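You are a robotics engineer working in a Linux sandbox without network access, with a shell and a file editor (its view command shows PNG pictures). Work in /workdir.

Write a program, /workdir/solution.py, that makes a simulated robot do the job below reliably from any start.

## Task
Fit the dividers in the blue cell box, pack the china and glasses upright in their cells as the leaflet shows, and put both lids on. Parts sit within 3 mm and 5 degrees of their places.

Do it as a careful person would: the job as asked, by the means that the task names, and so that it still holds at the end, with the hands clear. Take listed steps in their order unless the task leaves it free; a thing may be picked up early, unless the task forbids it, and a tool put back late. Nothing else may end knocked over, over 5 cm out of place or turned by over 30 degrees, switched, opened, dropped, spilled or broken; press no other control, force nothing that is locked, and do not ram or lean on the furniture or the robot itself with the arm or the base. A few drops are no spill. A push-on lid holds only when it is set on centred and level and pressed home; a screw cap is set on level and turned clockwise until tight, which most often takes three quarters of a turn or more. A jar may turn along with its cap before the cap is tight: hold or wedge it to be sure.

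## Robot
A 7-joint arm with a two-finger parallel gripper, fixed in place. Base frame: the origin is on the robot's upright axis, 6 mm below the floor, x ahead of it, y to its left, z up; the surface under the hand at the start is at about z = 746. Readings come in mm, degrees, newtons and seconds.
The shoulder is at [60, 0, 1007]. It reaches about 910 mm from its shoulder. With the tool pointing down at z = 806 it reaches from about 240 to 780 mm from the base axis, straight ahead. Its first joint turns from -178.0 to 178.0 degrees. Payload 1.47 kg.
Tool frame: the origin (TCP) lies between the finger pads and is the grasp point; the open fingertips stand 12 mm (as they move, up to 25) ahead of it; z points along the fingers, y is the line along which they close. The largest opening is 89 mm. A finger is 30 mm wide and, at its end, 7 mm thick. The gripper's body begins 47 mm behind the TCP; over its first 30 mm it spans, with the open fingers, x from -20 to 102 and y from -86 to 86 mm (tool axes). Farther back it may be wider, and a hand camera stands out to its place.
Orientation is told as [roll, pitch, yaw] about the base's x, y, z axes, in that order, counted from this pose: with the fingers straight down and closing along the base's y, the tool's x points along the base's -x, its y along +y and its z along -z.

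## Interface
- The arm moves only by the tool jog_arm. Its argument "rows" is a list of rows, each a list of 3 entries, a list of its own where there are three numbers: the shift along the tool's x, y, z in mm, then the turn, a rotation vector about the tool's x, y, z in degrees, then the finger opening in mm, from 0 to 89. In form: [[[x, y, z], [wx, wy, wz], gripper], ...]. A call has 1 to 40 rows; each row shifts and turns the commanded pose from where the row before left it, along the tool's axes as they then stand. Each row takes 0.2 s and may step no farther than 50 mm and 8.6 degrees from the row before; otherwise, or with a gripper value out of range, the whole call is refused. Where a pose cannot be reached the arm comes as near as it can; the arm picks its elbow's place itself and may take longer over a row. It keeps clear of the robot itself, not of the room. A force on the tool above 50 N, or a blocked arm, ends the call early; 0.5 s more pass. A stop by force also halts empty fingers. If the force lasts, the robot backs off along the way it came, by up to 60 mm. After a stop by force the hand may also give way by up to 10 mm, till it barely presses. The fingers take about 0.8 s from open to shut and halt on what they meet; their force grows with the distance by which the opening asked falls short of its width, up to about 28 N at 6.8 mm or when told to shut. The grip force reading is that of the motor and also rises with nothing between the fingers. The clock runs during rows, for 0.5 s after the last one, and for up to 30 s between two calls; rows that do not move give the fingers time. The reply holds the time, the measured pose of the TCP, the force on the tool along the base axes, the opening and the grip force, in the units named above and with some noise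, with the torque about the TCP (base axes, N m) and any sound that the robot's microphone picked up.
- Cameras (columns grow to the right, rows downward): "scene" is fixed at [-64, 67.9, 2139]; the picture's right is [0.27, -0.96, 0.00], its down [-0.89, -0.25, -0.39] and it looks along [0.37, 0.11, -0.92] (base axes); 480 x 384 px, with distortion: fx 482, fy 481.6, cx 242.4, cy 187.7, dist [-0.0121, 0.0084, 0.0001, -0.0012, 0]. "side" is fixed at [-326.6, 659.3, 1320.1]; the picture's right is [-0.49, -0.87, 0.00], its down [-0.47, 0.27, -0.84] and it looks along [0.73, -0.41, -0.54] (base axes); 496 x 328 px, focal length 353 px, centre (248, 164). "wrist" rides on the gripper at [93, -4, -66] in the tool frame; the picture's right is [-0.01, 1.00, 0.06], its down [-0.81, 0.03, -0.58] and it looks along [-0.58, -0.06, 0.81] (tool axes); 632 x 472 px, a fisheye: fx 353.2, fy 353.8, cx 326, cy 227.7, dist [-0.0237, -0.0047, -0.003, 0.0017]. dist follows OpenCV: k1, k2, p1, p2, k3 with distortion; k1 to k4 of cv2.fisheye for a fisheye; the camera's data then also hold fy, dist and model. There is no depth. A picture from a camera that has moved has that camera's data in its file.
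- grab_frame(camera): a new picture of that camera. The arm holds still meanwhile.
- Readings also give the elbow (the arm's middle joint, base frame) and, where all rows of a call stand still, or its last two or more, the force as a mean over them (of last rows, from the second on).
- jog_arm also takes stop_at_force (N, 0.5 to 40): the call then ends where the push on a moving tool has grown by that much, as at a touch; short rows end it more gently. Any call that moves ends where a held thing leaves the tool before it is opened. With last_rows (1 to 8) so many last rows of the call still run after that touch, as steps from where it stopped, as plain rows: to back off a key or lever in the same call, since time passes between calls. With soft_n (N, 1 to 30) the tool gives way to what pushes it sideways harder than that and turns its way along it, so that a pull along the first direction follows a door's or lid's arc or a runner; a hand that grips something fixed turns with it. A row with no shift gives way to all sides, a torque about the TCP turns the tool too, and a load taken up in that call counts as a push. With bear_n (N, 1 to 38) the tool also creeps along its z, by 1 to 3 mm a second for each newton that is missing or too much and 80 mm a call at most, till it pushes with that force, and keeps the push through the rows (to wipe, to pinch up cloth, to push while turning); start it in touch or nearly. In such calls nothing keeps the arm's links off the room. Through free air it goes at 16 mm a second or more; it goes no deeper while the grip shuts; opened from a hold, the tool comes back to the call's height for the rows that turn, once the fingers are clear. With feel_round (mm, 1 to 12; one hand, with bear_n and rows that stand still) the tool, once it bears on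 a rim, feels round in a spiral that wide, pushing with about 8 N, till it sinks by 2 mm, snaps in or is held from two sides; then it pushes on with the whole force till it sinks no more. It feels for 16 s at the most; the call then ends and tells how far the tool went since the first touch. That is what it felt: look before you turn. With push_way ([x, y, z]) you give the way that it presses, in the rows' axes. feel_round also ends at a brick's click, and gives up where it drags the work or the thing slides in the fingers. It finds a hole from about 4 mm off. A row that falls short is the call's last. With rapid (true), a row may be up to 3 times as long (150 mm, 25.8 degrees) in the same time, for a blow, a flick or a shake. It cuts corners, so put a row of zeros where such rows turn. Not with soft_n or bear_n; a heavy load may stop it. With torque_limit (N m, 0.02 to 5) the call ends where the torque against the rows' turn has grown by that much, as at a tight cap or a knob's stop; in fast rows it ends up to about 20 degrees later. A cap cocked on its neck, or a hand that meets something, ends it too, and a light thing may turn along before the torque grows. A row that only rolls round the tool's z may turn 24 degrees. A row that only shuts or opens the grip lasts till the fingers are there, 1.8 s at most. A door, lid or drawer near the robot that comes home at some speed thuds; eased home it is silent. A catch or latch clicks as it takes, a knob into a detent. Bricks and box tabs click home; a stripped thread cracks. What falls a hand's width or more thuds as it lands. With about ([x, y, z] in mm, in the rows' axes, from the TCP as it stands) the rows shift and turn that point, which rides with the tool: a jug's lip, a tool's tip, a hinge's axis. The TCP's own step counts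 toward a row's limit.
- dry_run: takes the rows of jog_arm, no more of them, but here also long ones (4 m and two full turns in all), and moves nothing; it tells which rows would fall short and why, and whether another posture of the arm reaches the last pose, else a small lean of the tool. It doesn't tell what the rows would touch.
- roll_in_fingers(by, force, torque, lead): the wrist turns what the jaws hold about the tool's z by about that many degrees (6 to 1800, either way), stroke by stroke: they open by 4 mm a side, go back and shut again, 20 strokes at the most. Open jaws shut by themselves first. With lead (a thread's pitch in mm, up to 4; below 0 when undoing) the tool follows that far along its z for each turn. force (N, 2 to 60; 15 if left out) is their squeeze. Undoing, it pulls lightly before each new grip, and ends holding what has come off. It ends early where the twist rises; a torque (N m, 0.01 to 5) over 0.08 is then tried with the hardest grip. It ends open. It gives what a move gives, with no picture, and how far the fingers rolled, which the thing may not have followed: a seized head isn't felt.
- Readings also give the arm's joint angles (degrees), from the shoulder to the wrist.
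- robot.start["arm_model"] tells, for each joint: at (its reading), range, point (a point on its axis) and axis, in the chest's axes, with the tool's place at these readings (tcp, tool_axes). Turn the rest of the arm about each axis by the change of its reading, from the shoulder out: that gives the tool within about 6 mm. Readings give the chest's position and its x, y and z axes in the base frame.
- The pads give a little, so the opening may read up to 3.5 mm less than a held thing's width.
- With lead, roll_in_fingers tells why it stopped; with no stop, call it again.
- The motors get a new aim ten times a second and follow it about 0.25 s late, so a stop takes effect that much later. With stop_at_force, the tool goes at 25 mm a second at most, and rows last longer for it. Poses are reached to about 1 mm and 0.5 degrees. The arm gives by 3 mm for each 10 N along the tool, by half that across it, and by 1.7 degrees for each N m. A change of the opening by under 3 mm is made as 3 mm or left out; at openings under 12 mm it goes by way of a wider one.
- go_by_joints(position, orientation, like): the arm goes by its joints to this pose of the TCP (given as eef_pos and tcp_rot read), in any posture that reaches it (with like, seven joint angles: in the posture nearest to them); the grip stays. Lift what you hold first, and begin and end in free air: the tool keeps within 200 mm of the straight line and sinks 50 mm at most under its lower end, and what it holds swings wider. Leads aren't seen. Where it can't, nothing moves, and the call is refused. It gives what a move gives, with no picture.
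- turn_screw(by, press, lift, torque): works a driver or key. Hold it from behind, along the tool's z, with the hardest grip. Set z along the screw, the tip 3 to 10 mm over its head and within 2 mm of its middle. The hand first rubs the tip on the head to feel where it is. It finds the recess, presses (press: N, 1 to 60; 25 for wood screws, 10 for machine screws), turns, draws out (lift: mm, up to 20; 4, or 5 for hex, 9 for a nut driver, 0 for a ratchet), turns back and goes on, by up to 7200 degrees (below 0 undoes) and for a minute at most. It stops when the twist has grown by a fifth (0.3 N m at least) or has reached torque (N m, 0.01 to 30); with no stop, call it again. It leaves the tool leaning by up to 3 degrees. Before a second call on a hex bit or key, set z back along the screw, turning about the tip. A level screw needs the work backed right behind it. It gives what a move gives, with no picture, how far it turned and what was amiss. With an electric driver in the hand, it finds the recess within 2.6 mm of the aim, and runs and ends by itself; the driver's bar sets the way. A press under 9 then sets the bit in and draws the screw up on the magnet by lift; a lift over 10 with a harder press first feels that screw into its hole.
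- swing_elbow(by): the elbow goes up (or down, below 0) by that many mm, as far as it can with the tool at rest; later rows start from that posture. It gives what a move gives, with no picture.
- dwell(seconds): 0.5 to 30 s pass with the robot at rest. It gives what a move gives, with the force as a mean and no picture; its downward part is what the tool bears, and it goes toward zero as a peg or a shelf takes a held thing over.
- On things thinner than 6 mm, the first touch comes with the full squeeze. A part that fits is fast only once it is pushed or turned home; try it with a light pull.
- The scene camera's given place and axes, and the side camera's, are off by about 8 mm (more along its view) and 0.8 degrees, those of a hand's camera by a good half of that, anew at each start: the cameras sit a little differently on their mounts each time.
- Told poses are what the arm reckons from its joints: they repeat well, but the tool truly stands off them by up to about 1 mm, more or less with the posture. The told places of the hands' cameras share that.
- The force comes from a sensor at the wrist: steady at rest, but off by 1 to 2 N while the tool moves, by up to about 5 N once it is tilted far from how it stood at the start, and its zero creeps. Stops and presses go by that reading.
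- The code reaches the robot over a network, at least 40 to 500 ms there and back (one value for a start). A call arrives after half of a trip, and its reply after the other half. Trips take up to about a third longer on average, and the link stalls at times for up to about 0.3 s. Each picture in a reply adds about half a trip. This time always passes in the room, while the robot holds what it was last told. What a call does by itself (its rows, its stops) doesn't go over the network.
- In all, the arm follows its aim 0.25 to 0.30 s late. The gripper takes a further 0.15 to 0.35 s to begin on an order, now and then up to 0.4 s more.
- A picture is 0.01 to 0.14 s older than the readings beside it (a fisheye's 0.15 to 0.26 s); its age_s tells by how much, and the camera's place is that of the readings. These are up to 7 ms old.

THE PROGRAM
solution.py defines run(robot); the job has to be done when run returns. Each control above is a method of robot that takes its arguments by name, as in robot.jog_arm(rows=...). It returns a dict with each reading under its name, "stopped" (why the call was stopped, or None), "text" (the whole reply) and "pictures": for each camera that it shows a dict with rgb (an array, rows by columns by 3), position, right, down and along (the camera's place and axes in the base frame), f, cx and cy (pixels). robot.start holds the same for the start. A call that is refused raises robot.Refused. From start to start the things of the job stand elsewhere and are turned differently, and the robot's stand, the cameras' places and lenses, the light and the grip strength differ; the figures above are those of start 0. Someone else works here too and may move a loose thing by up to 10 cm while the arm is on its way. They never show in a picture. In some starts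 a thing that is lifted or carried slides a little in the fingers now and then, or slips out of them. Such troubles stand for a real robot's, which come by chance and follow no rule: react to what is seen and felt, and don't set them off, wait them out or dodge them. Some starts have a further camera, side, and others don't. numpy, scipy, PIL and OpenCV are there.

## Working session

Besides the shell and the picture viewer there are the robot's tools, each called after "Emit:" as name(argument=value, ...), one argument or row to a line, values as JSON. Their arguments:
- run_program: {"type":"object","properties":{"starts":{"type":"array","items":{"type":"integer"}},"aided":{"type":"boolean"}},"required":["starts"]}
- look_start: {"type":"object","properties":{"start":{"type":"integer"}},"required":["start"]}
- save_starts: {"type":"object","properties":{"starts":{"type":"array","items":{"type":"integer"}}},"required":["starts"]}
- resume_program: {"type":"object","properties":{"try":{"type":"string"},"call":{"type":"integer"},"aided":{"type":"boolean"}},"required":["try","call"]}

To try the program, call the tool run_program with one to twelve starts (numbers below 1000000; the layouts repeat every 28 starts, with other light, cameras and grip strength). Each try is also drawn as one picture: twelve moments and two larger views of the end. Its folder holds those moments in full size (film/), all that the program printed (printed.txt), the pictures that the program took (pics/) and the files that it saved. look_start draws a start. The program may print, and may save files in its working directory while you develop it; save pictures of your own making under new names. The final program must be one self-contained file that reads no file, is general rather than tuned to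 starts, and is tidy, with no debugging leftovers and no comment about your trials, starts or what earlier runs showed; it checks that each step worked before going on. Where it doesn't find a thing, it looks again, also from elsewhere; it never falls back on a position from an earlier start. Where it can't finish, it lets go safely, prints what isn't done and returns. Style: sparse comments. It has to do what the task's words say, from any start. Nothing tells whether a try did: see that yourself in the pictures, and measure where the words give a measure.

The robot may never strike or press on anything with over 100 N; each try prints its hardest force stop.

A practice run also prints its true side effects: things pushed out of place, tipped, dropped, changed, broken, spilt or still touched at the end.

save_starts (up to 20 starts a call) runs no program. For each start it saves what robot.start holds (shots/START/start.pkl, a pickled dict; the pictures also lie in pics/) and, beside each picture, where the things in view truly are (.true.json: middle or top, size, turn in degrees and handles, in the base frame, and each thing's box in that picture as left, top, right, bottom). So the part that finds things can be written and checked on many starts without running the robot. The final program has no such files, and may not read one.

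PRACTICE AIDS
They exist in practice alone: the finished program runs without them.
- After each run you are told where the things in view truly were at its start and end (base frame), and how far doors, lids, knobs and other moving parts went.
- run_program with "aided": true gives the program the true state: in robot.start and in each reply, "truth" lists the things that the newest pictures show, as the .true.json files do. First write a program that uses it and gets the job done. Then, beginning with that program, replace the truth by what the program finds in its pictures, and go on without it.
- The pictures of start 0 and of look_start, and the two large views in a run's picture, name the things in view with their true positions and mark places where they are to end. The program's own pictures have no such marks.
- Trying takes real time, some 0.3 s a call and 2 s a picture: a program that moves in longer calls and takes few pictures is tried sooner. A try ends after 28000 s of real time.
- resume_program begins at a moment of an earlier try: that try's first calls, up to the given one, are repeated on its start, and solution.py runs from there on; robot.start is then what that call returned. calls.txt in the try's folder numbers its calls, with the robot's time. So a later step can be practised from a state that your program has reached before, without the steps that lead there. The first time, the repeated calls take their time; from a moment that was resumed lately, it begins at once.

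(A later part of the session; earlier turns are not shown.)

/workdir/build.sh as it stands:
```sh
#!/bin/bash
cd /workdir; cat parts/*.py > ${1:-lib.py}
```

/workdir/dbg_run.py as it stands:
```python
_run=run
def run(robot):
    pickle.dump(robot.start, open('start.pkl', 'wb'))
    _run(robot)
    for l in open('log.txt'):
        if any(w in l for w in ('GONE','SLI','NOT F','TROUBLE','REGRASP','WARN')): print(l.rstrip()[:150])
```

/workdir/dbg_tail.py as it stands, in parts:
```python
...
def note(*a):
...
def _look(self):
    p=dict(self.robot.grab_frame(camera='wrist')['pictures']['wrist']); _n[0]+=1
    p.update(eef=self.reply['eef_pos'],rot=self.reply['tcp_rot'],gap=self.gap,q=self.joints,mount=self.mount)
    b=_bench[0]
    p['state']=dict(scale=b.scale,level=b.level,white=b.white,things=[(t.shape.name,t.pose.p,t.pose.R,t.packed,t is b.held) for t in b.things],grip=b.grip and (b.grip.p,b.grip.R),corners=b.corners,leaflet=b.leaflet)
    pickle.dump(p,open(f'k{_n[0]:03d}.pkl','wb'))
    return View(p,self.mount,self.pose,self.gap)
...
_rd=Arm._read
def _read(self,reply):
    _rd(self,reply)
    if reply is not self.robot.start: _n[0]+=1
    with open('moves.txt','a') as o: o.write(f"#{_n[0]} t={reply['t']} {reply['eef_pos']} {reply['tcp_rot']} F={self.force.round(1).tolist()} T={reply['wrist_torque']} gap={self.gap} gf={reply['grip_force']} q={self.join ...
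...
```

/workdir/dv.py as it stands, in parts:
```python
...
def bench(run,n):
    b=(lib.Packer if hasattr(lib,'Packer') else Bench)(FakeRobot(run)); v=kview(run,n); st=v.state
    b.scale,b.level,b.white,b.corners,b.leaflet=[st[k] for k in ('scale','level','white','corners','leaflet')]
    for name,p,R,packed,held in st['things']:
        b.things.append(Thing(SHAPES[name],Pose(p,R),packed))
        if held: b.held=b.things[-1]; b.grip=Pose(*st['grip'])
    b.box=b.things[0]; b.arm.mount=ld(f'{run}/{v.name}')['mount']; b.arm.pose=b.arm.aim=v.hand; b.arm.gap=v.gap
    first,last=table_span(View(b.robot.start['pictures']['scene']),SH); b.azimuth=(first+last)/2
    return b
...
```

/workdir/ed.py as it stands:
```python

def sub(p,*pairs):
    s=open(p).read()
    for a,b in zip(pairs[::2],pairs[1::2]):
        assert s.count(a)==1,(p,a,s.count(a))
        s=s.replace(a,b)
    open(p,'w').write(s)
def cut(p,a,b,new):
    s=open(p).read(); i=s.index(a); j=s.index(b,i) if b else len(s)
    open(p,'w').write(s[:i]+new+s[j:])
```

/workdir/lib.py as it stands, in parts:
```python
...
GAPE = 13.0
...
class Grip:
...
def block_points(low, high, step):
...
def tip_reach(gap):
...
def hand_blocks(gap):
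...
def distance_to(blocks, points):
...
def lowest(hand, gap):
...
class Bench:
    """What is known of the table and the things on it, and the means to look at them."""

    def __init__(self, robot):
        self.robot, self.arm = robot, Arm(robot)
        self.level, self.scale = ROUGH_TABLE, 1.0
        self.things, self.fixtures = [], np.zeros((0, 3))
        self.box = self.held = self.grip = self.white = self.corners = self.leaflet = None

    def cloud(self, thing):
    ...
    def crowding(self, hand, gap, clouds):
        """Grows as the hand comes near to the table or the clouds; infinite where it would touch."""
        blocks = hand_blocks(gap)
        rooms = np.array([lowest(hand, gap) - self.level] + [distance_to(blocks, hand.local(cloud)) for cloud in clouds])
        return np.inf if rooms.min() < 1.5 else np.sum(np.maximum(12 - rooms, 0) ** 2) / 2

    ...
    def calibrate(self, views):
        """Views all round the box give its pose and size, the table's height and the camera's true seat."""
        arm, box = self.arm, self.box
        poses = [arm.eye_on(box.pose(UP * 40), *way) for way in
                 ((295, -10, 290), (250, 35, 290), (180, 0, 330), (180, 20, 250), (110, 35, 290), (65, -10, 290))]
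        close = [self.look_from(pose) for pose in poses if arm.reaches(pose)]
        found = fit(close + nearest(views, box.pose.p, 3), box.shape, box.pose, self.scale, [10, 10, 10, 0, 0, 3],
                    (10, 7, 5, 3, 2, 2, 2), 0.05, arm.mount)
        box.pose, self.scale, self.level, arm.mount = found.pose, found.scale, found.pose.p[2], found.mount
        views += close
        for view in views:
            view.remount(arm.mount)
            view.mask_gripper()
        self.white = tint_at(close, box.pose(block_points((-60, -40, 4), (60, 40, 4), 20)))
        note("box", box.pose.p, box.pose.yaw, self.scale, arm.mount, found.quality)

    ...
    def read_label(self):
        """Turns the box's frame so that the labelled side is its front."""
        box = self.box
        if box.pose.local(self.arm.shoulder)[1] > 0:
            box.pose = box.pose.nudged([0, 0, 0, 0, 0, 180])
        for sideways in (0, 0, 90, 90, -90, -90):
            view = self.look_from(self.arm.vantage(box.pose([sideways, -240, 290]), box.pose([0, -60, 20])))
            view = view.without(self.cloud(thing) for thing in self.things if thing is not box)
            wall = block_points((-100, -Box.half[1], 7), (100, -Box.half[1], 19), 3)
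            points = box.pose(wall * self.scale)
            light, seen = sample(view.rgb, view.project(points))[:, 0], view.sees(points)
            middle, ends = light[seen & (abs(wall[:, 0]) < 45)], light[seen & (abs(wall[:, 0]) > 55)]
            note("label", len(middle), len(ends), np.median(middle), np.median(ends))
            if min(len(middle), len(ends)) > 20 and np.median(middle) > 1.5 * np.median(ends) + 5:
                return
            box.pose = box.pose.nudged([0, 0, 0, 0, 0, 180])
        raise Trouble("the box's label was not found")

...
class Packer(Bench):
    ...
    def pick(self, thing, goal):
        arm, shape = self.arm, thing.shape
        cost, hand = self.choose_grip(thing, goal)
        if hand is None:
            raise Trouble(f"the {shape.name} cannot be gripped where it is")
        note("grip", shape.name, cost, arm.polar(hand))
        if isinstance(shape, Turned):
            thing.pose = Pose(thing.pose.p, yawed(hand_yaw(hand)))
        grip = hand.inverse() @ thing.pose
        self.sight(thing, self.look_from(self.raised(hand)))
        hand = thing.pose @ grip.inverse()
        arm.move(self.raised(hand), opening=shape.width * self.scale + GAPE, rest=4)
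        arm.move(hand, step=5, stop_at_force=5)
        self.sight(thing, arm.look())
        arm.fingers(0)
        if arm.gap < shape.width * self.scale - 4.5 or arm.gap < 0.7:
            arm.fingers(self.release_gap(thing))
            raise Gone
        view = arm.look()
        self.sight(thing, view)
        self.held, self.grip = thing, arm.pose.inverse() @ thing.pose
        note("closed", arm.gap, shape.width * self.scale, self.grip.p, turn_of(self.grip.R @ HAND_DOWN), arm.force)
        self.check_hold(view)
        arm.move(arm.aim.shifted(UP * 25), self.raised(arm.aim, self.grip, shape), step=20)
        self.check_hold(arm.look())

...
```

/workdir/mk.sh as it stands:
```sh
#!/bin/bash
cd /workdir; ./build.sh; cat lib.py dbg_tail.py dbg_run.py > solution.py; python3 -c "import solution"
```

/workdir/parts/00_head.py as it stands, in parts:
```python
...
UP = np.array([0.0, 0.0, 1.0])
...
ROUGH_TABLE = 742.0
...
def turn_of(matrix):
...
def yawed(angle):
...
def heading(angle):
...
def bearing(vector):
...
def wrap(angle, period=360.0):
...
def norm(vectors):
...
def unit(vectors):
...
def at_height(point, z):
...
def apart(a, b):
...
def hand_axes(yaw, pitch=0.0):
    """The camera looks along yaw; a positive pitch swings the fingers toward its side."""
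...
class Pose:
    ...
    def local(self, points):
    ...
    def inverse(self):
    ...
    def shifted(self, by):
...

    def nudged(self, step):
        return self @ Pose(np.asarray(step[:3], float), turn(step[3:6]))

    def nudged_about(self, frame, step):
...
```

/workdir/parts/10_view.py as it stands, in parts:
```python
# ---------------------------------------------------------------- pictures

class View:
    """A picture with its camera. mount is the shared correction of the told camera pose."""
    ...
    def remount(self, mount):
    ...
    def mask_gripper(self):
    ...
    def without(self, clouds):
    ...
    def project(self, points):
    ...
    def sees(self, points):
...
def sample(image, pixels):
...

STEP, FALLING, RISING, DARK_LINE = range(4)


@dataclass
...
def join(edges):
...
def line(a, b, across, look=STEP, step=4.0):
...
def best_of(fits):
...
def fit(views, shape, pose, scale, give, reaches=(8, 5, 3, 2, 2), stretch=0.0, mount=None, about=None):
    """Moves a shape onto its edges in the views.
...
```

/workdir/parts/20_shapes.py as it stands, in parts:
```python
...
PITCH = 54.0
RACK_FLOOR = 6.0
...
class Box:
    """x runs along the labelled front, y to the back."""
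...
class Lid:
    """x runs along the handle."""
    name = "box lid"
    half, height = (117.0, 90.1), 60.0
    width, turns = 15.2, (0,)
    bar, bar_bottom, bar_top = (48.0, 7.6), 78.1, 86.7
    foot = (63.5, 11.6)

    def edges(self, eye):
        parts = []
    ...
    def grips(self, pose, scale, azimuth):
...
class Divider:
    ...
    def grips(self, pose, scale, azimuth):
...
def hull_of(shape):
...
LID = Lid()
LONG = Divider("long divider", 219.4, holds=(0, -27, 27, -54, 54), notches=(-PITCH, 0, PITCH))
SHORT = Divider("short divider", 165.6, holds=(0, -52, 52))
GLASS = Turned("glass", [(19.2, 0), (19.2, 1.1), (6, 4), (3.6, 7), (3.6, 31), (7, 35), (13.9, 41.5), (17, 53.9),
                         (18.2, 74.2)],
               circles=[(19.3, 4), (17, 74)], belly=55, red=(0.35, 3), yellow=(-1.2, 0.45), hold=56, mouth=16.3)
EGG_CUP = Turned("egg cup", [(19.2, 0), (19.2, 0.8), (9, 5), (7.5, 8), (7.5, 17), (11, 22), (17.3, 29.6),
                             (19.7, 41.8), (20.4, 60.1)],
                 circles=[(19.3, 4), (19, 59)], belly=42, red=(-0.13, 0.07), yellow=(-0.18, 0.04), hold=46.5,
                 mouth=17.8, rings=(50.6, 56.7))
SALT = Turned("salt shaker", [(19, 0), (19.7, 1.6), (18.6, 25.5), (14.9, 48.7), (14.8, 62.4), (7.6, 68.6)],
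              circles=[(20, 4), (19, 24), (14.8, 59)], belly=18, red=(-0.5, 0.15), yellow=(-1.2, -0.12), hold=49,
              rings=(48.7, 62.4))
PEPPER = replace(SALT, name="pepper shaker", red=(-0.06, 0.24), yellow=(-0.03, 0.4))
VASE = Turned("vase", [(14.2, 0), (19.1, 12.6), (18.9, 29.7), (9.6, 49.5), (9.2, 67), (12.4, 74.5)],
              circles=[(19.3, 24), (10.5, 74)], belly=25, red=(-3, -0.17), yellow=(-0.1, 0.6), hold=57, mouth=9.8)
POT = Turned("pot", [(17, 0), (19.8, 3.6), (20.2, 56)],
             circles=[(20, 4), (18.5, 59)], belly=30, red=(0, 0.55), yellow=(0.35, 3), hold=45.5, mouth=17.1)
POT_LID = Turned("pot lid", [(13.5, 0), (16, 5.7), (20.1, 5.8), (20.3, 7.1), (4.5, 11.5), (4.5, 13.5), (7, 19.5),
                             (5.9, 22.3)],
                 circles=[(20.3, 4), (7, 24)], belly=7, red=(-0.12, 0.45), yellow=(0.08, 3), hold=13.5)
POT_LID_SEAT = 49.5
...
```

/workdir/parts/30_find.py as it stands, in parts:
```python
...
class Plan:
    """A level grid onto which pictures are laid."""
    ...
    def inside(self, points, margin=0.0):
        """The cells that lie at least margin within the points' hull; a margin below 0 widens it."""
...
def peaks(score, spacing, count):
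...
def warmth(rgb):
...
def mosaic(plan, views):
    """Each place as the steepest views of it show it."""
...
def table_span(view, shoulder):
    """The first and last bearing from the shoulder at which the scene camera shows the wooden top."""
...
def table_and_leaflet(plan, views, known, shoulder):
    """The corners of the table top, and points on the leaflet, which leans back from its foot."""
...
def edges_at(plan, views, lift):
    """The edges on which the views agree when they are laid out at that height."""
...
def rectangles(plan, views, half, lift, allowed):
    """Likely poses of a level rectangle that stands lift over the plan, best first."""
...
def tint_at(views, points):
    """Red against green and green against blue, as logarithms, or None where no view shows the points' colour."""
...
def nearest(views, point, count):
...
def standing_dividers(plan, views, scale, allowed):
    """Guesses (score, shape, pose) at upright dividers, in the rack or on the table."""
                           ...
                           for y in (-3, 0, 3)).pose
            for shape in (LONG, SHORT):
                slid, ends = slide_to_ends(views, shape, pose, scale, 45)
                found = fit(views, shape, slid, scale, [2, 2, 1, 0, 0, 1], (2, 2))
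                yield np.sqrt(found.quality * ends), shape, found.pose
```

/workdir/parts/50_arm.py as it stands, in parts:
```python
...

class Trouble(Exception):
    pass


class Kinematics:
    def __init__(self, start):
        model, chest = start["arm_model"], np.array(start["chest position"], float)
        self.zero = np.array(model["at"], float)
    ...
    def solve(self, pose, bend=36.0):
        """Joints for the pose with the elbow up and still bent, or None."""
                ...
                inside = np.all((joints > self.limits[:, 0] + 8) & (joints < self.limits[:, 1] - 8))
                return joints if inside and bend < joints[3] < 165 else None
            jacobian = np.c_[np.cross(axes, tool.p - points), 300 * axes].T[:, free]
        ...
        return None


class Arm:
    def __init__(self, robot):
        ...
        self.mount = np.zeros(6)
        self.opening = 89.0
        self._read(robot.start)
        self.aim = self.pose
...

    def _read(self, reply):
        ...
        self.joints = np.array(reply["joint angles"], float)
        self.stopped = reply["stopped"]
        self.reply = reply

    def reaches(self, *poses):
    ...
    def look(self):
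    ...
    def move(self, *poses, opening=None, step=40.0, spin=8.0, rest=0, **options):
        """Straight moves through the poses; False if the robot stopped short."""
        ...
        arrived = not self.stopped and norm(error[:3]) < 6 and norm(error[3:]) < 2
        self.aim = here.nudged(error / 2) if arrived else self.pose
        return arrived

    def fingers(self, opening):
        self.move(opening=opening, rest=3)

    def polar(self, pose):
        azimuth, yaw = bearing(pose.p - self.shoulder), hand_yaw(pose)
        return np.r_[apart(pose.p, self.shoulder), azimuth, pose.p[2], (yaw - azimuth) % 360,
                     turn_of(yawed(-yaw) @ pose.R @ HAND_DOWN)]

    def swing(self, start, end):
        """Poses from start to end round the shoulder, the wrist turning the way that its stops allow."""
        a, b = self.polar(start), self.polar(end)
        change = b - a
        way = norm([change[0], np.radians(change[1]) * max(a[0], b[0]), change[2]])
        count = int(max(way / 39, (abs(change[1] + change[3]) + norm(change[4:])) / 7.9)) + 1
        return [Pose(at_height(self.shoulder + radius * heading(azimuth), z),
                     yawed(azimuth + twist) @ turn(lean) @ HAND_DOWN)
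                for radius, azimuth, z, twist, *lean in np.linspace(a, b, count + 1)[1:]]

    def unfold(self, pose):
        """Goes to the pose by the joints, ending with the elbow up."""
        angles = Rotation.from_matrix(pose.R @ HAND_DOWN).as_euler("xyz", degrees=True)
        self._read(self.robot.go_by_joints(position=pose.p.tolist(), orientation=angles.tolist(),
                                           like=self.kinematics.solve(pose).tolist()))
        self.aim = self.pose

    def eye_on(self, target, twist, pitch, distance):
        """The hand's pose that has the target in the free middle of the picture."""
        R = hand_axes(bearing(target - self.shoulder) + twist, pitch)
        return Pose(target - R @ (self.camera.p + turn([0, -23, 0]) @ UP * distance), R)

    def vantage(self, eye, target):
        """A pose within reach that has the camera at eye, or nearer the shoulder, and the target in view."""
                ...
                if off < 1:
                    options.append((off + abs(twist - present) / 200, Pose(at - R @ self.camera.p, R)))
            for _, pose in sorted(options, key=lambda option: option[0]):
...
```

View /workdir/v/m1.png

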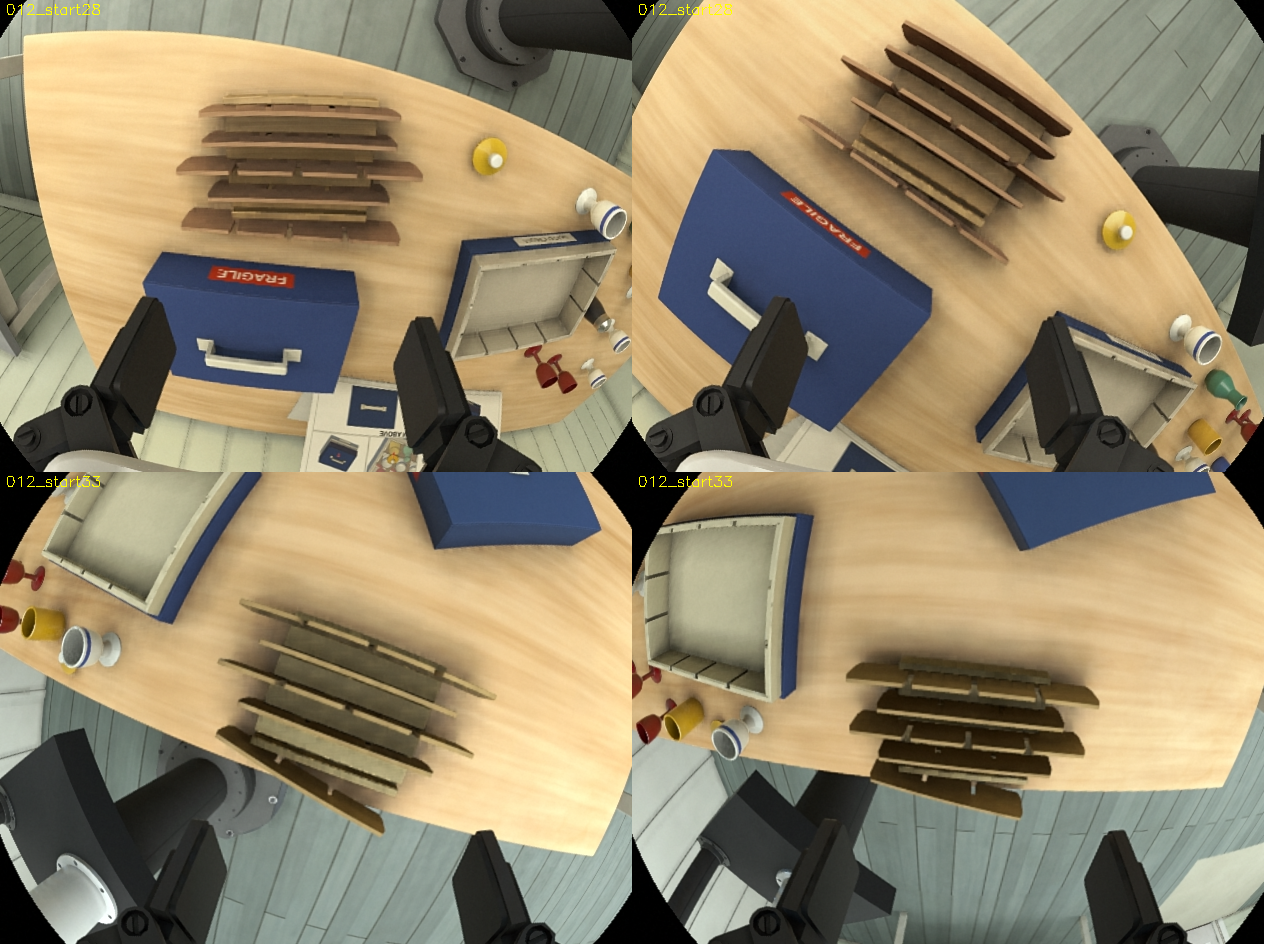

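```bash
cd /workdir && cp -r parts parts_old && python3 - <<'E'
from ed import *
p='parts/50_arm.py'
sub(p,'''class Trouble(Exception):
    pass
''','''class Trouble(Exception):
    """A step cannot be done."""


class Gone(Exception):
    """The thing at hand is not where it was thought to be."""
''',
'''                return joints if inside and bend < joints[3] < 165 else None''',
'''                return joints if inside and bend < joints[3] < 165 and abs(joints[5]) > 10 else None''',
'''        self.opening = 89.0
''','''        self.opening, self.gripping = 89.0, False
''',
'''        self.stopped = reply["stopped"]
        self.reply = reply
''','''        self.stopped = reply["stopped"] or ""

    @property
    def askew(self):
        return abs(self.joints[2]) > 30 or self.joints[5] < 0
''',
'''        self.aim = here.nudged(error / 2) if arrived else self.pose
        return arrived

    def fingers(self, opening):
        self.move(opening=opening, rest=3)
''','''        self.aim = here.nudged(error / 2) if arrived else self.pose
        if self.gripping and "left the tool" in self.stopped:
            self._read(self.robot.dwell(seconds=1.5))
        if self.gripping and self.gap < 0.7:
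            self.gripping = False
            raise Gone
        return arrived

    def settle(self, pose, points, **options):
        """Moves to the pose and corrects till these points of the tool frame are true to it."""
        for _ in range(4):
            if not self.move(pose, rest=1, **options):
                return False
            if norm((self.pose(points) - pose(points))[:, :2]).max() < 0.45:
                break
        return True

    def close(self):
        self.gripping = True
        self.move(opening=0, rest=3)

    def open(self, opening):
        self.gripping = False
        self.move(opening=opening, rest=3)
''',
'''        self._read(self.robot.go_by_joints(position=pose.p.tolist(), orientation=angles.tolist(),
                                           like=self.kinematics.solve(pose).tolist()))
        self.aim = self.pose
''','''        try:
            self._read(self.robot.go_by_joints(position=pose.p.tolist(), orientation=angles.tolist(),
                                               like=self.kinematics.solve(pose).tolist()))
        except self.robot.Refused as refusal:
            note("WARN refused", refusal)
            return False
        self.aim = self.pose
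        return True
''',
'''options.append((off + abs(twist - present) / 200, Pose(at - R @ self.camera.p, R)))''',
'''options.append((off + abs(twist - present) / 200 + max(pitch - 20, 0) / 15,
                                    Pose(at - R @ self.camera.p, R)))''')
sub('parts/30_find.py','''            for shape in (LONG, SHORT):
''','''            for shape, weight in ((LONG, 1.1), (SHORT, 1.0)):
''','yield np.sqrt(found.quality * ends)','yield weight * np.sqrt(found.quality * ends)')
sub('parts/20_shapes.py','''    width, turns = 15.2, (0,)''','''    width, turns = 15.2, (0,)''')
E
cat > parts/60_job.py <<'E'
# ---------------------------------------------------------------- the bench

def seat_at(column, row, yaw=0.0, z=Box.floor):
    return Pose(np.array([column * PITCH, row * PITCH, z]), yawed(yaw))


COLUMNS = (-1.5, -0.5, 0.5, 1.5)
STEPS = ([(LONG, seat_at(0, row)) for row in (0.5, -0.5)]
         + [(SHORT, seat_at(column, 0, 90)) for column in (0, -1, 1)]
         + [(GLASS, seat_at(column, 1)) for column in COLUMNS]
         + [(EGG_CUP, seat_at(column, 0)) for column in COLUMNS]
         + [(shape, seat_at(column, -1)) for shape, column in zip((SALT, PEPPER, VASE, POT), COLUMNS)]
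         + [(POT_LID, seat_at(COLUMNS[-1], -1, z=Box.floor + POT_LID_SEAT)), (LID, seat_at(0, 0, z=Box.shoulder))])


@dataclass(eq=False)
class Thing:
    shape: object
    pose: Pose
    packed: bool = False


class Bench:
    """What is known of the table and the things on it, and the means to look at them."""

    def __init__(self, robot):
        self.robot, self.arm = robot, Arm(robot)
        self.level, self.scale, self.azimuth = ROUGH_TABLE, 1.0, 0.0
        self.todo, self.things = list(STEPS), []
        self.corners = self.leaflet = self.rack = self.fixtures = np.zeros((0, 3))
        self.box = self.held = self.hold = self.white = None

    def loose(self):
        return [thing for thing in self.things if thing is not self.box and not thing.packed]

    def missing(self, kind=object):
        shapes = [shape for shape, _ in self.todo]
        for thing in self.loose():
            shapes.remove(thing.shape)
        return [shape for shape in shapes if isinstance(shape, kind)]

    def middle(self, thing):
        return thing.pose(UP * thing.shape.height * self.scale / 2)

    def block(self, shape):
        half = np.array([*shape.half, 0]) * self.scale
        return [(-half, half + UP * shape.height * self.scale)]

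    def cloud(self, thing):
        pose = self.arm.pose @ self.hold if thing is self.held else thing.pose
        return pose(hull_of(thing.shape) * self.scale)

    def neighbours(self, thing, point):
        clouds = [self.fixtures] + [self.cloud(other) for other in self.things if other is not thing]
        clouds = [cloud[norm(cloud[:, :2] - point[:2]) < 240] for cloud in clouds]
        return [cloud for cloud in clouds if len(cloud)]

    def crowding(self, hand, gap, clouds):
        """Grows as the hand comes near to the table or the clouds; infinite where it would touch."""
        blocks = hand_blocks(gap)
        rooms = np.r_[lowest(hand, gap) - self.level, [distance_to(blocks, hand.local(cloud)) for cloud in clouds]]
        return np.inf if rooms.min() < 1.5 else np.sum(np.maximum(12 - rooms, 0) ** 2) / 2

    def raised(self, hand, load=None):
        """The hand's pose lifted till it, and its load of points, pass over everything on the table."""
        if load is None and self.held:
            load = (hand @ self.hold)(hull_of(self.held.shape) * self.scale)
        bottom = min(lowest(hand, 0), lowest(hand, 89), np.inf if load is None else load[:, 2].min())
        return hand.shifted(UP * max(0.0, self.level + LID.bar_top * self.scale + 20 - bottom))

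    def passes(self, hand):
        if self.held and distance_to(self.block(self.held.shape), (hand @ self.hold).local(self.fixtures)) < 20:
            return False
        return distance_to(hand_blocks(89), hand.local(self.fixtures[norm(self.fixtures - hand.p) < 300])) > 20

    def route(self, start, end):
        """A swing from start to end, drawn in toward the shoulder till it is clear and within reach."""
        arm = self.arm
        for radius in (900, 620, 540, 460):
            inner = [pose.shifted(heading(arm.polar(pose)[1]) * min(0, radius - arm.polar(pose)[0]))
                     for pose in (start, end)]
            path = [self.raised(pose) for pose in arm.swing(*inner)]
            if all(self.passes(pose) for pose in path) and arm.reaches(*path[::2]):
                break
        return [inner[0], *path, end]

    def straighten(self):
        """Brings the elbow up and unwinds the wrist, high over the table."""
        arm = self.arm
        azimuth = arm.polar(arm.aim)[1]
        note("WARN straighten", arm.joints)
        for radius, twist in ((470, 180), (430, 250), (430, 110)):
            pose = Pose(at_height(arm.shoulder + radius * heading(azimuth), self.level + 330), hand_axes(azimuth + twist))
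            arm.move(*arm.swing(arm.aim, pose))
            if arm.unfold(pose):
                return

    def travel(self, goal, opening=None):
        arm = self.arm
        for attempt in range(3):
            start = self.raised(arm.aim)
            if start.p[2] > arm.aim.p[2] + 1:
                arm.move(start, step=20)
            if attempt == 2 or arm.askew and (attempt or not self.held):
                self.straighten()
            if arm.move(*self.route(arm.aim, self.raised(goal)), opening=opening) and arm.move(self.raised(goal)):
                return
            note("WARN travel", arm.stopped)
        raise Trouble("the arm does not get to its place")

    def look_from(self, pose):
        self.travel(pose, None if self.held else 89)
        return self.arm.look()

    def look_at(self, target, offset):
        return self.look_from(self.arm.vantage(target + offset, target))

    def unhidden(self, view, thing):
        """The view without the held thing and the china that may stand in front of this thing."""
        limit = min(apart(view.pose.p, thing.pose.p) - 5, 300) if isinstance(thing.shape, Turned) else 300
        return view.without(self.cloud(other) for other in self.things if other is not thing and (
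            other is self.held or isinstance(other.shape, Turned) and apart(view.pose.p, other.pose.p) < limit))

    def refit(self, thing, views):
        """The thing as the views show it, allowing for a small shift along the table."""
        give = [1.5 if isinstance(thing.shape, Divider) else 4, 4, 0.3, 0, 0, 2]
        return fit([self.unhidden(view, thing) for view in views], thing.shape, thing.pose, self.scale, give,
                   (6, 4, 3, 2, 2), about=Pose(self.middle(thing), yawed(thing.pose.yaw)))

    def survey(self):
        arm = self.arm
        first, last = table_span(View(self.robot.start["pictures"]["scene"]), arm.shoulder)
        self.azimuth = (first + last) / 2
        arm.move(Pose(at_height(arm.pose.p, self.level + 350), arm.pose.R))
        views = []
        for radius, twist in ((570, 270), (520, 90), (620, 250)):
            poses = [arm.eye_on(at_height(arm.shoulder + radius * heading(azimuth), ROUGH_TABLE), twist, 21, 430)
                     for azimuth in np.linspace(last - 12, first + 12, 7)]
            if not views:
                arm.unfold(poses[0])
            views += [self.look_from(pose) for pose in poses if arm.reaches(pose)]
            if self.calibrate(self.spot_box(self.whole_plan(4), views), views):
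                break
        else:
            raise Trouble("the box was not found")
        self.find_lid(self.whole_plan(4), views)
        self.map_table(views)
        self.adopt(self.china(standing_pieces, self.whole_plan(2), views))
        self.read_label()
        self.find_rack(views)
        note("missing", [shape.name for shape in self.missing()])
        self.search(self.box.pose.p, lambda: not self.missing())

    def whole_plan(self, cell):
        centre = at_height(self.arm.shoulder + 650 * heading(self.azimuth), self.level)
        return Plan(centre, (480, 850), cell, self.azimuth)

    def spot_box(self, plan, views):
        picture, seen = mosaic(plan, views)
        warm = warmth(picture)
        return best_of(fit(nearest(views, pose.p, 3), Box(), pose, scale, [20, 20, 15, 0, 0, 5], WIDE, 0.03)
                       for pose in rectangles(plan, views, (110, 83), 48, seen & (warm > np.percentile(warm[seen], 10)))
                       for scale in (0.95, 1.0, 1.05, 1.1))

    def calibrate(self, rough, views):
        """Views all round the box give its pose and size, the table's height and the camera's true seat."""
        arm = self.arm
        poses = [arm.eye_on(rough.pose(UP * 40), *way) for way in
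                 ((295, -10, 290), (250, 35, 290), (180, 0, 330), (180, 20, 250), (110, 35, 290), (65, -10, 290))]
        close = [self.look_from(pose) for pose in poses if arm.reaches(pose)]
        found = fit(close + nearest(views, rough.pose.p, 3), Box(), rough.pose, rough.scale, [10, 10, 10, 0, 0, 3],
                    (10, 7, 5, 3, 2, 2, 2), 0.05, arm.mount)
        note("box", found.pose.p, found.pose.yaw, found.scale, found.mount, rough.quality, found.quality)
        if found.quality > 0.68:
            self.box = Thing(Box(), found.pose)
            self.things.append(self.box)
            self.scale, self.level, arm.mount = found.scale, found.pose.p[2], found.mount
            self.white = tint_at(close, found.pose(block_points((-95, -70, 4), (95, 70, 4), 10)))
        views += close
        for view in views:
            view.remount(arm.mount)
            view.mask_gripper()
        return self.box is not None

    def find_lid(self, plan, views):
        if self.missing(Lid):
            fits = [fit(nearest(views, pose.p, 3), LID, self.facing_robot(pose), self.scale, [20, 20, 0, 0, 0, 5], WIDE)
                    for pose in rectangles(plan, views, LID.half, LID.height * self.scale, self.open_table(plan))]
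            self.adopt((found.quality ** 2, LID, found.pose) for found in fits)

    def facing_robot(self, pose):
        return pose if pose.local(self.arm.shoulder)[1] < 0 else pose.turned(180)

    def map_table(self, views):
        shoulder, known = self.arm.shoulder, [self.cloud(thing) for thing in self.things]
        self.corners, self.leaflet = table_and_leaflet(self.whole_plan(4), views, known, shoulder)
        sides = sorted(zip(self.corners, np.roll(self.corners, 1, 0)), key=lambda side: apart(sum(side) / 2, shoulder))
        walls = [line(a, b, UP, step=25).points + 40 * unit((a + b) / 2 - self.corners.mean(0)) + UP * z
                 for a, b in sides[1:] for z in range(50, 400, 40)]
        self.fixtures = np.concatenate([self.leaflet] + walls)

    def open_table(self, plan):
        allowed = (plan.inside(self.corners, -15) | (len(self.corners) == 0)) & ~plan.inside(self.leaflet, -5)
        for thing in self.things:
            if thing is not self.held and not thing.packed:
                allowed &= ~plan.inside(self.cloud(thing), -5)
        return allowed

    def china(self, finder, plan, views):
        return finder(plan, views, self.missing(Turned), self.scale, self.white, self.open_table(plan))

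    def adopt(self, guesses):
        """Takes the best guesses at the missing things for true, but no two in one place."""
        for score, shape, pose in sorted(guesses, key=lambda guess: -guess[0]):
            thing = Thing(shape, pose)
            if score > 0.5 and shape in self.missing() and all(
                    distance_to(self.block(other.shape), other.pose.local(self.middle(thing))) > 9
                    for other in self.loose()):
                self.things.append(thing)
                note("found", shape.name, pose.p, pose.yaw, pose.tilt, score)

    def read_label(self):
        """Turns the box's frame so that the labelled side is its front."""
        box = self.box
        box.pose = self.facing_robot(box.pose)
        wall = block_points((-100, -Box.half[1], 7), (100, -Box.half[1], 19), 3)
        for sideways in (0, 0, 90, 90, -90, -90):
            view = self.look_at(box.pose([0, -60, 20]), box.pose.R @ [sideways, -180, 270])
            view = view.without(self.cloud(thing) for thing in self.things if thing is not box)
            points = box.pose(wall * self.scale)
            light, seen = sample(view.rgb, view.project(points))[:, 0], view.sees(points)
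            middle, ends = light[seen & (abs(wall[:, 0]) < 45)], light[seen & (abs(wall[:, 0]) > 55)]
            note("label", len(middle), len(ends), np.median(middle), np.median(ends))
            if min(len(middle), len(ends)) > 20 and np.median(middle) > 1.5 * np.median(ends) + 5:
                return
            box.pose = box.pose.turned(180)
        raise Trouble("the box's label was not found")

    def find_rack(self, views):
        plan = self.whole_plan(2)
        stripes = ndimage.gaussian_filter(edges_at(plan, views, 45 * self.scale) * self.open_table(plan), 20)
        for at in peaks(np.abs(stripes), 25, 3):
            self.examine(plan.points[at], plan.frame.yaw + np.degrees(np.angle(stripes[at])) / 2)
            racked = [thing.pose for thing in self.things
                      if isinstance(thing.shape, Divider) and thing.pose.p[2] > self.level + RACK_FLOOR / 2]
            if racked:
                self.rack = np.concatenate([pose(block_points((-75, -40, 0), (75, 40, 0), 40)) for pose in racked])
                return

    def examine(self, centre, across):
        """Looks closely at a part of the table and brings what is known of it up to date."""
        centre = at_height(centre, self.level)
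        views = [self.look_at(centre + UP * 30, UP * 260 + heading(across) * offset) for offset in (-130, 0, 130)]
        for thing in self.loose():
            if apart(thing.pose.p, centre) < 200:
                found = self.refit(thing, views)
                if found.quality < 0.35 and found.seen > 0.5:
                    note("WARN forgot", thing.shape.name, found.quality)
                    self.things.remove(thing)
        self.find_lid(Plan(centre, 300, 4), views)
        if self.missing(Turned):
            plan = Plan(centre, 220, 2)
            self.adopt([*self.china(standing_pieces, plan, views), *self.china(lying_pieces, plan, views)])
        if self.missing(Divider):
            plan = Plan(centre, 240, 1)
            self.adopt(standing_dividers(plan, views, self.scale, self.open_table(plan)))

    def search(self, place, done, across=0.0):
        """Examines the place from all sides, then the whole table, till done() holds."""
        plan = self.whole_plan(240)
        spots = plan.points[plan.inside(self.corners, -250) & (norm(plan.points - self.arm.shoulder) < 980)]
        spots = sorted(spots, key=lambda spot: apart(spot, place))
        for centre, angle in [(place, 0), (place, 90), (place, 45)] + [(spot, 90) for spot in spots]:
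            if not done():
                self.examine(centre, across + angle)


E
cat > parts/70_pack.py <<'E'
# ---------------------------------------------------------------- packing

DITHER = ((0, 0), (0, 0), (0, 1), (0, -1), (1, 0), (-1, 0), (0, 0), (1, 1), (-1, -1), (1, -1), (-1, 1))


class Packer(Bench):
    """hold is the held thing's pose in the tool frame; a seat is a pose in the box's frame."""

    def choose_grip(self, thing, seat):
        arm, shape = self.arm, thing.shape
        clouds, best = self.neighbours(thing, thing.pose.p), Grip(np.inf, None, 0)
        for grip in sorted(shape.grips(thing.pose, self.scale, bearing(thing.pose.p - arm.shoulder)),
                           key=lambda grip: grip.cost):
            if grip.cost < best.cost:
                grip.cost += self.crowding(grip.hand, grip.width + GAPE, clouds)
            if grip.cost < best.cost and arm.reaches(self.raised(grip.hand, self.cloud(thing)), grip.hand) and (
                    isinstance(shape, Turned) or self.choose_seat(thing, grip.hand.inverse() @ thing.pose, seat)):
                best = grip
        return best

    def easiest(self, thing, hold, goals):
        """Of these poses for a thing held in that way, the one that suits the arm best, or None."""
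        clouds, options = self.neighbours(thing, goals[0].p), []
        for goal in goals:
            hand = goal @ hold.inverse()
            cost = self.crowding(hand, self.release_gap(thing), clouds) + abs(self.arm.polar(hand)[3] - 180) / 30
            options.append((cost, goal, hand))
        for cost, goal, hand in sorted(options, key=lambda option: option[0]):
            if cost < np.inf and self.arm.reaches(hand, self.raised(hand, goal(hull_of(thing.shape) * self.scale))):
                return goal
        return None

    def choose_seat(self, thing, hold, seat):
        goal = self.easiest(thing, hold, [self.box.pose @ seat.turned(angle) for angle in thing.shape.turns])
        return goal and self.box.pose.inverse() @ goal

    def release_gap(self, thing):
        return max(self.arm.gap + 8 if thing is self.held else thing.shape.width * self.scale + 6.5, 14)

    def sight(self, thing, view):
        found = self.refit(thing, [view])
        note("sight", thing.shape.name, found.pose.p, found.pose.p - thing.pose.p, found.pose.yaw - thing.pose.yaw, found.quality, found.seen)
        if found.quality < 0.4:
            raise Gone
        thing.pose = found.pose

    def grasp(self, thing, hold, width):
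        """Lowers the open hand round the thing and closes it."""
        arm = self.arm
        if not arm.move(thing.pose @ hold.inverse(), step=5, stop_at_force=5):
            raise Gone
        if not thing.packed:
            self.sight(thing, arm.look())
        arm.settle(thing.pose @ hold.inverse(), [UP * 20], step=5, stop_at_force=5)
        arm.close()
        if abs(arm.gap + 1.6 - width) > 4.5:
            arm.open(width + GAPE)
            raise Gone

    def pick(self, thing, grip):
        arm, hold = self.arm, grip.hand.inverse() @ thing.pose
        note("grip", thing.shape.name, grip.cost, arm.polar(grip.hand))
        self.sight(thing, self.look_from(grip.hand))
        arm.move(self.raised(thing.pose @ hold.inverse()), opening=grip.width + GAPE, rest=4)
        self.grasp(thing, hold, grip.width)
        thing.pose = self.refit(thing, [arm.look()]).pose
        self.held, self.hold = thing, arm.pose.inverse() @ thing.pose
        note("closed", arm.gap, grip.width, self.hold.p, hold.p, arm.force)
        arm.move(self.raised(arm.aim), step=5, stop_at_force=25)
        self.check_hold(arm.look())

    def check_hold(self, view):
        """Measures how the held thing sits in the fingers."""
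        arm, shape = self.arm, self.held.shape
        pose, pads = arm.pose @ self.hold, arm.pose.nudged([0, 0, tip_reach(arm.gap) - 8, 0, 0, 0])
        sway, twist = (3, 0) if isinstance(shape, Turned) else (0, 1)

        def slid(x, z, swing):
            return fit([view], shape, pose.nudged_about(pads, [x, 0, z, 0, swing, 0]), self.scale,
                       [4, 2, 4, sway, 5, twist], (8, 6, 4, 3, 2, 2), about=pads)

        firm = fit([view], shape, pose, self.scale, [1, 1, 0, 0, 0, twist], (4, 3, 2, 2), about=pads)
        found = slid(0, 0, 0)
        if max(firm.quality, found.quality) < 0.5:
            found = best_of(slid(*start) for start in itertools.product((-7, 0, 7), (0, 7, 14), range(-30, 31, 10)))
        note("hold", (firm.pose.p - pose.p) @ arm.pose.R, firm.quality, (found.pose.p - pose.p) @ arm.pose.R, turn_of(found.pose.R @ pose.R.T) @ arm.pose.R, found.quality, arm.gap)
        if found.quality < firm.quality + 0.06:
            found = firm
        else:
            note("SLID", shape.name, (found.pose.p - pose.p) @ arm.pose.R, turn_of(found.pose.R @ pose.R.T) @ arm.pose.R, firm.quality, found.quality)
        self.hold = arm.pose.inverse() @ found.pose

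    def check_box(self, view):
        found = self.refit(self.box, [view])
        note("box", self.box.pose.local(found.pose.p), found.pose.yaw - self.box.pose.yaw, found.quality, found.seen)
        if found.seen > 0.25 and found.quality > 0.6:
            self.shift_box(found.pose)
        return found.seen <= 0.25 or found.quality > 0.45

    def shift_box(self, pose):
        change = pose @ self.box.pose.inverse()
        for thing in self.things:
            if thing is self.box or thing.packed:
                thing.pose = change @ thing.pose

    def find_box_again(self):
        box = self.box
        note("WARN box lost")
        for across in (0, 90):
            views = [self.unhidden(self.look_at(box.pose(UP * 40), UP * 300 + heading(across) * offset), box)
                     for offset in (-100, 0, 100)]
            poses = rectangles(Plan(box.pose.p, 300, 4), views, (110, 83), 48, True)
            found = best_of(fit(views, box.shape, pose.turned(0 if abs(wrap(pose.yaw - box.pose.yaw)) < 90 else 180),
                                self.scale, [20, 20, 0, 0, 0, 5], WIDE) for pose in [box.pose] + poses)
            if found.quality > 0.55:
                return self.shift_box(found.pose)
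        raise Trouble("the box was lost from sight")

    def footprint(self):
        """The middle of the held thing's underside and, unless it is round, its corners, in the tool frame."""
        (low, high), = self.block(self.held.shape)
        return self.hold([np.zeros(3)] if isinstance(self.held.shape, Turned) else [low, at_height(high, 0)])

    def lower(self, goal, force, step=3.0):
        """Lowers the held thing onto the goal till it bears; gives how far over the goal it stopped."""
        arm, target = self.arm, goal @ self.hold.inverse()
        arm.move(Pose(at_height(arm.aim.p, target.p[2] - 5 - force / 3), arm.aim.R), step=step, stop_at_force=force)
        note("lowered", force, arm.pose.p - target.p, arm.force, bool(arm.stopped))
        return arm.pose.p[2] - target.p[2]

    def hover(self, seat):
        """Brings the held thing just over the way into its seat, with it and the box freshly measured."""
        arm = self.arm
        lift = UP * (max(Box.height * self.scale - seat.p[2], 8) + 6)
        self.check_hold(arm.look())
        for _ in range(2):
            target = (self.box.pose @ seat @ self.hold.inverse()).shifted(lift)
            if apart(arm.pose.p, target.p) > 6 or norm(turn_of(arm.pose.R.T @ target.R)) > 6:
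                view = self.look_from(target)
                self.check_hold(view)
                if not self.check_box(view):
                    self.find_box_again()
                    self.travel(self.box.pose @ seat @ self.hold.inverse())
                target = (self.box.pose @ seat @ self.hold.inverse()).shifted(lift)
                arm.move(self.raised(target))
            arm.move(target, step=5, stop_at_force=5)
        return lift

    def insert(self, seat):
        arm, shape = self.arm, self.held.shape
        lift = UP * (max(Box.height * self.scale - seat.p[2], 8) + 6)
        self.approach(seat)
        for x, y in DITHER:
            arm.move((self.box.pose @ seat @ self.hold.inverse()).shifted(lift), step=5, rest=1, stop_at_force=6)
            view = arm.look()
            self.check_hold(view)
            if not self.check_box(view):
                self.approach(seat)
                continue
            goal = self.box.pose @ seat.nudged([x, y, 0, 0, 0, 0])
            target = goal @ self.hold.inverse()
            arm.settle(target.shifted(lift), self.footprint(), step=5, stop_at_force=6)
            if isinstance(shape, Turned):
                arm.settle(target.shifted(UP * 3), self.footprint(), step=4, stop_at_force=3)
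            high = self.lower(goal, 3, 1) if isinstance(shape, Turned) else self.lower(goal, 6, 2)
            if high < 12 and (shape is POT_LID or not isinstance(shape, Turned)):
                high = self.lower(goal, PRESS, 1)
            if abs(high) < 2.8:
                return True
            note("WARN high", shape.name, high)
            arm.move(Pose(at_height(arm.aim.p, max(target.p[2] + lift[2], arm.aim.p[2] + 5)), arm.aim.R), step=4)
        return False

    def approach(self, seat):
        """Carries the held thing to high over its seat, and makes sure of the box."""
        for _ in range(3):
            view = self.look_from(self.box.pose @ seat @ self.hold.inverse())
            self.check_hold(view)
            if self.check_box(view):
                return self.travel(self.box.pose @ seat @ self.hold.inverse())
            self.find_box_again()
        raise Trouble("the box was lost from sight")

    def let_go(self):
        arm, thing = self.arm, self.held
        thing.pose = arm.pose @ self.hold
        arm.open(self.release_gap(thing))
        self.held = None
        arm.move(arm.aim.shifted(UP * 25), step=6)
        arm.move(self.raised(arm.aim), step=20)

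    def free_spots(self, thing):
        plan = self.whole_plan(5)
        free = self.open_table(plan) & plan.inside(self.corners) & ~plan.inside(self.rack)
        room = cv2.distanceTransform(free.astype(np.uint8), cv2.DIST_L2, 5) * plan.cell
        radius = norm((plan.points - self.arm.shoulder)[..., :2])
        score = np.minimum(room, 90) - np.maximum(abs(radius - 570) - 70, 0) - norm(plan.points - thing.pose.p) / 50
        return [plan.points[at] for at in peaks(score * (room > 35), 9, 8)]

    def set_down(self):
        """Stands the held piece in the open; failing that, lays it with its foot pointing away from the robot."""
        thing, spots = self.held, self.free_spots(self.held)
        choices = [[Pose(spot, yawed(angle)) for angle in range(0, 360, 15)] for spot in spots]
        if thing.pose.tilt > 45:
            lay = Pose(at_height(self.middle(thing), self.level), yawed(bearing(thing.pose.R[:, 2]))).inverse() @ thing.pose
            choices += [[Pose(spot, yawed(bearing(self.arm.shoulder - spot) + angle)) @ lay for angle in (-50, 0, 50)]
                        for spot in spots]
        goal = next(filter(None, (self.easiest(thing, self.hold, goals) for goals in choices)), None)
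        if goal is None:
            raise Trouble(f"there is no room to set the {thing.shape.name} down")
        self.put(goal)

    def put(self, goal):
        thing = self.held
        self.check_hold(self.look_from(goal @ self.hold.inverse()))
        self.travel(goal @ self.hold.inverse())
        self.arm.move((goal @ self.hold.inverse()).shifted(UP * 6), step=5, stop_at_force=5)
        self.lower(goal, 3, 1)
        self.let_go()
        thing.pose = goal

    def inspect(self, thing, seat):
        """Looks at a thing that was let go in its seat; gives how far off it is."""
        shape, goal = thing.shape, self.box.pose @ seat
        top = goal(UP * shape.height * self.scale)
        if isinstance(shape, Turned):
            views, give = [self.look_at(top, UP * 175)], [4, 4, 0.3, 0, 0, 0]
        elif isinstance(shape, Divider):
            views, give = [self.look_at(top, goal.R @ [0, y, 240]) for y in (-90, 90)], [1, 1, 3, 0, 2, 0.5]
        else:
            views, give = [self.look_at(top, goal.R @ [x, -150, 260]) for x in (-150, 150)], [3, 3, 3, 2, 2, 2]
        self.check_box(views[-1].without([self.cloud(thing)] * (shape is LID)))
        goal = self.box.pose @ seat
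        found = fit(views, shape, goal, self.scale, give, (8, 6, 4, 3, 2, 2))
        note("placed", shape.name, self.box.pose.R.T @ (found.pose.p - goal.p), (found.pose.p - goal.p) @ (goal @ self.hold.inverse()).R, turn_of(goal.R.T @ found.pose.R), found.quality)
        if found.quality < 0.35:
            raise Gone
        thing.pose = found.pose
        return float(norm(self.cloud(thing) - goal(hull_of(shape) * self.scale)).max())

    def correct(self, thing, seat):
        """Takes a packed thing again where it is, and eases it to its place."""
        arm, goal = self.arm, self.box.pose @ seat
        note("WARN correct", thing.shape.name, goal.local(thing.pose.p))
        self.travel(thing.pose @ self.hold.inverse(), self.release_gap(thing) + 1)
        self.grasp(thing, self.hold, thing.shape.width * self.scale)
        self.held = thing
        if isinstance(thing.shape, Turned):
            arm.settle((goal @ self.hold.inverse()).shifted(UP * 2), self.footprint(), step=2, stop_at_force=8)
        self.lower(goal, 3 if isinstance(thing.shape, Turned) else PRESS, 1)
        self.let_go()

    def place(self, thing, seat):
        if not self.insert(seat):
            raise Trouble(f"the {thing.shape.name} does not go into its place")
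        self.let_go()
        thing.packed = True
        for allowed in (1.7, 1.9, 2.2):
            if self.inspect(thing, seat) < allowed * (1 if isinstance(thing.shape, Turned) else 1.5):
                return
            self.correct(thing, seat)
        if self.inspect(thing, seat) > 3:
            print(f"The {thing.shape.name} may be more than 3 mm off its place.")

    def pack(self, shape, seat):
        for _ in range(10):
            self.search(self.box.pose.p, lambda: any(thing.shape is shape for thing in self.loose()))
            options = [(self.choose_grip(thing, seat), thing) for thing in self.loose() if thing.shape is shape]
            if not options:
                raise Trouble(f"no {shape.name} was found")
            grip, thing = min(options, key=lambda option: option[0].cost)
            if grip.hand is None:
                raise Trouble(f"the {shape.name} cannot be gripped where it is")
            try:
                self.pick(thing, grip)
                turned_seat = self.choose_seat(thing, self.hold, seat)
                if turned_seat and (self.hold.tilt > 160 or not isinstance(shape, Turned)):
                    return self.place(thing, turned_seat)
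                note("REGRASP", shape.name)
                self.set_down()
            except Gone:
                note("GONE", shape.name, self.arm.pose.p)
                self.look_for(thing)
        raise Trouble(f"the {shape.name} was lost too often")

    def look_for(self, thing):
        place = self.cloud(thing).mean(0)
        self.things.remove(thing)
        self.held, lacking = None, self.missing().count(thing.shape)
        self.search(place, lambda: self.missing().count(thing.shape) < lacking, thing.pose.yaw + 90)

    def work(self):
        self.survey()
        while self.todo:
            shape, seat = self.todo[0]
            seat = Pose(seat.p * self.scale, seat.R)
            if shape is POT_LID:
                pot = next(thing for thing in self.things if thing.shape is POT)
                seat.p[:2] = self.box.pose.local(pot.pose.p)[:2]
            self.pack(shape, seat)
            self.todo.pop(0)

    def withdraw(self):
        arm = self.arm
        if self.held:
            self.put(self.held.pose)
        azimuth = arm.polar(arm.aim)[1]
        self.travel(Pose(at_height(arm.shoulder + 420 * heading(azimuth), self.level + 320), hand_axes(azimuth + 180)))


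def run(robot):
    packer = Packer(robot)
    for stage in (packer.work, packer.withdraw):
        try:
            stage()
        except (Trouble, Gone, robot.Refused) as trouble:
            print(f"Stopped: {trouble}")
    if packer.todo:
        print("Not packed:", ", ".join(shape.name for shape, _ in packer.todo))
E
python3 - <<'E'
import sys; sys.path.insert(0,'/workdir')
from ed import *
cut('/workdir/parts/70_pack.py','    def hover(','    def insert(','')
sub('/workdir/parts/70_pack.py','DITHER = (','PRESS = 16.0\nDITHER = (')
sub('/workdir/parts/00_head.py','''    def nudged(self, step):''','''    def turned(self, angle):
        return Pose(self.p, self.R @ yawed(angle))

    def nudged(self, step):''')
sub('/workdir/parts/10_view.py','DARK_LINE = range(4)\n','DARK_LINE = range(4)\nWIDE = (11, 8, 6, 4, 3, 2)\n')
sub('/workdir/dbg_tail.py',"grip=b.grip and (b.grip.p,b.grip.R)","grip=b.hold and (b.hold.p,b.hold.R),rack=b.rack,fixtures=b.fixtures,todo=len(b.todo)","    _rd(self,reply)\n","    _rd(self,reply); self.reply=reply\n")
sub('/workdir/dv.py',"if held: b.held=b.things[-1]; b.grip=Pose(*st['grip'])","if held: b.held=b.things[-1]\n    b.hold=st['grip'] and Pose(*st['grip'])\n    if 'todo' in st: b.todo=STEPS[len(STEPS)-st['todo']:]; b.rack=st['rack']; b.fixtures=st['fixtures']")
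E
grep -n "open_grooves\|LIDDED" parts/*.py; ./mk.sh
```

```text
parts/20_shapes.py:23:    def __init__(self, open_grooves=True):
parts/20_shapes.py:24:        self.open_grooves = open_grooves
parts/20_shapes.py:40:            if lean < -0.25 and self.open_grooves:
parts/20_shapes.py:252:LIDDED_POT = replace(POT, profile=np.r_[POT.profile, POT_LID.profile[3:] + [0, POT_LID_SEAT]], mouth=0)
```

```bash
cd /workdir && python3 - <<'E'
from ed import *
sub('parts/70_pack.py','''        thing.packed = True
''','''        thing.packed, self.box.shape = True, Box(open_grooves=False)
''')
E
./mk.sh
```

```text
(no output)
```

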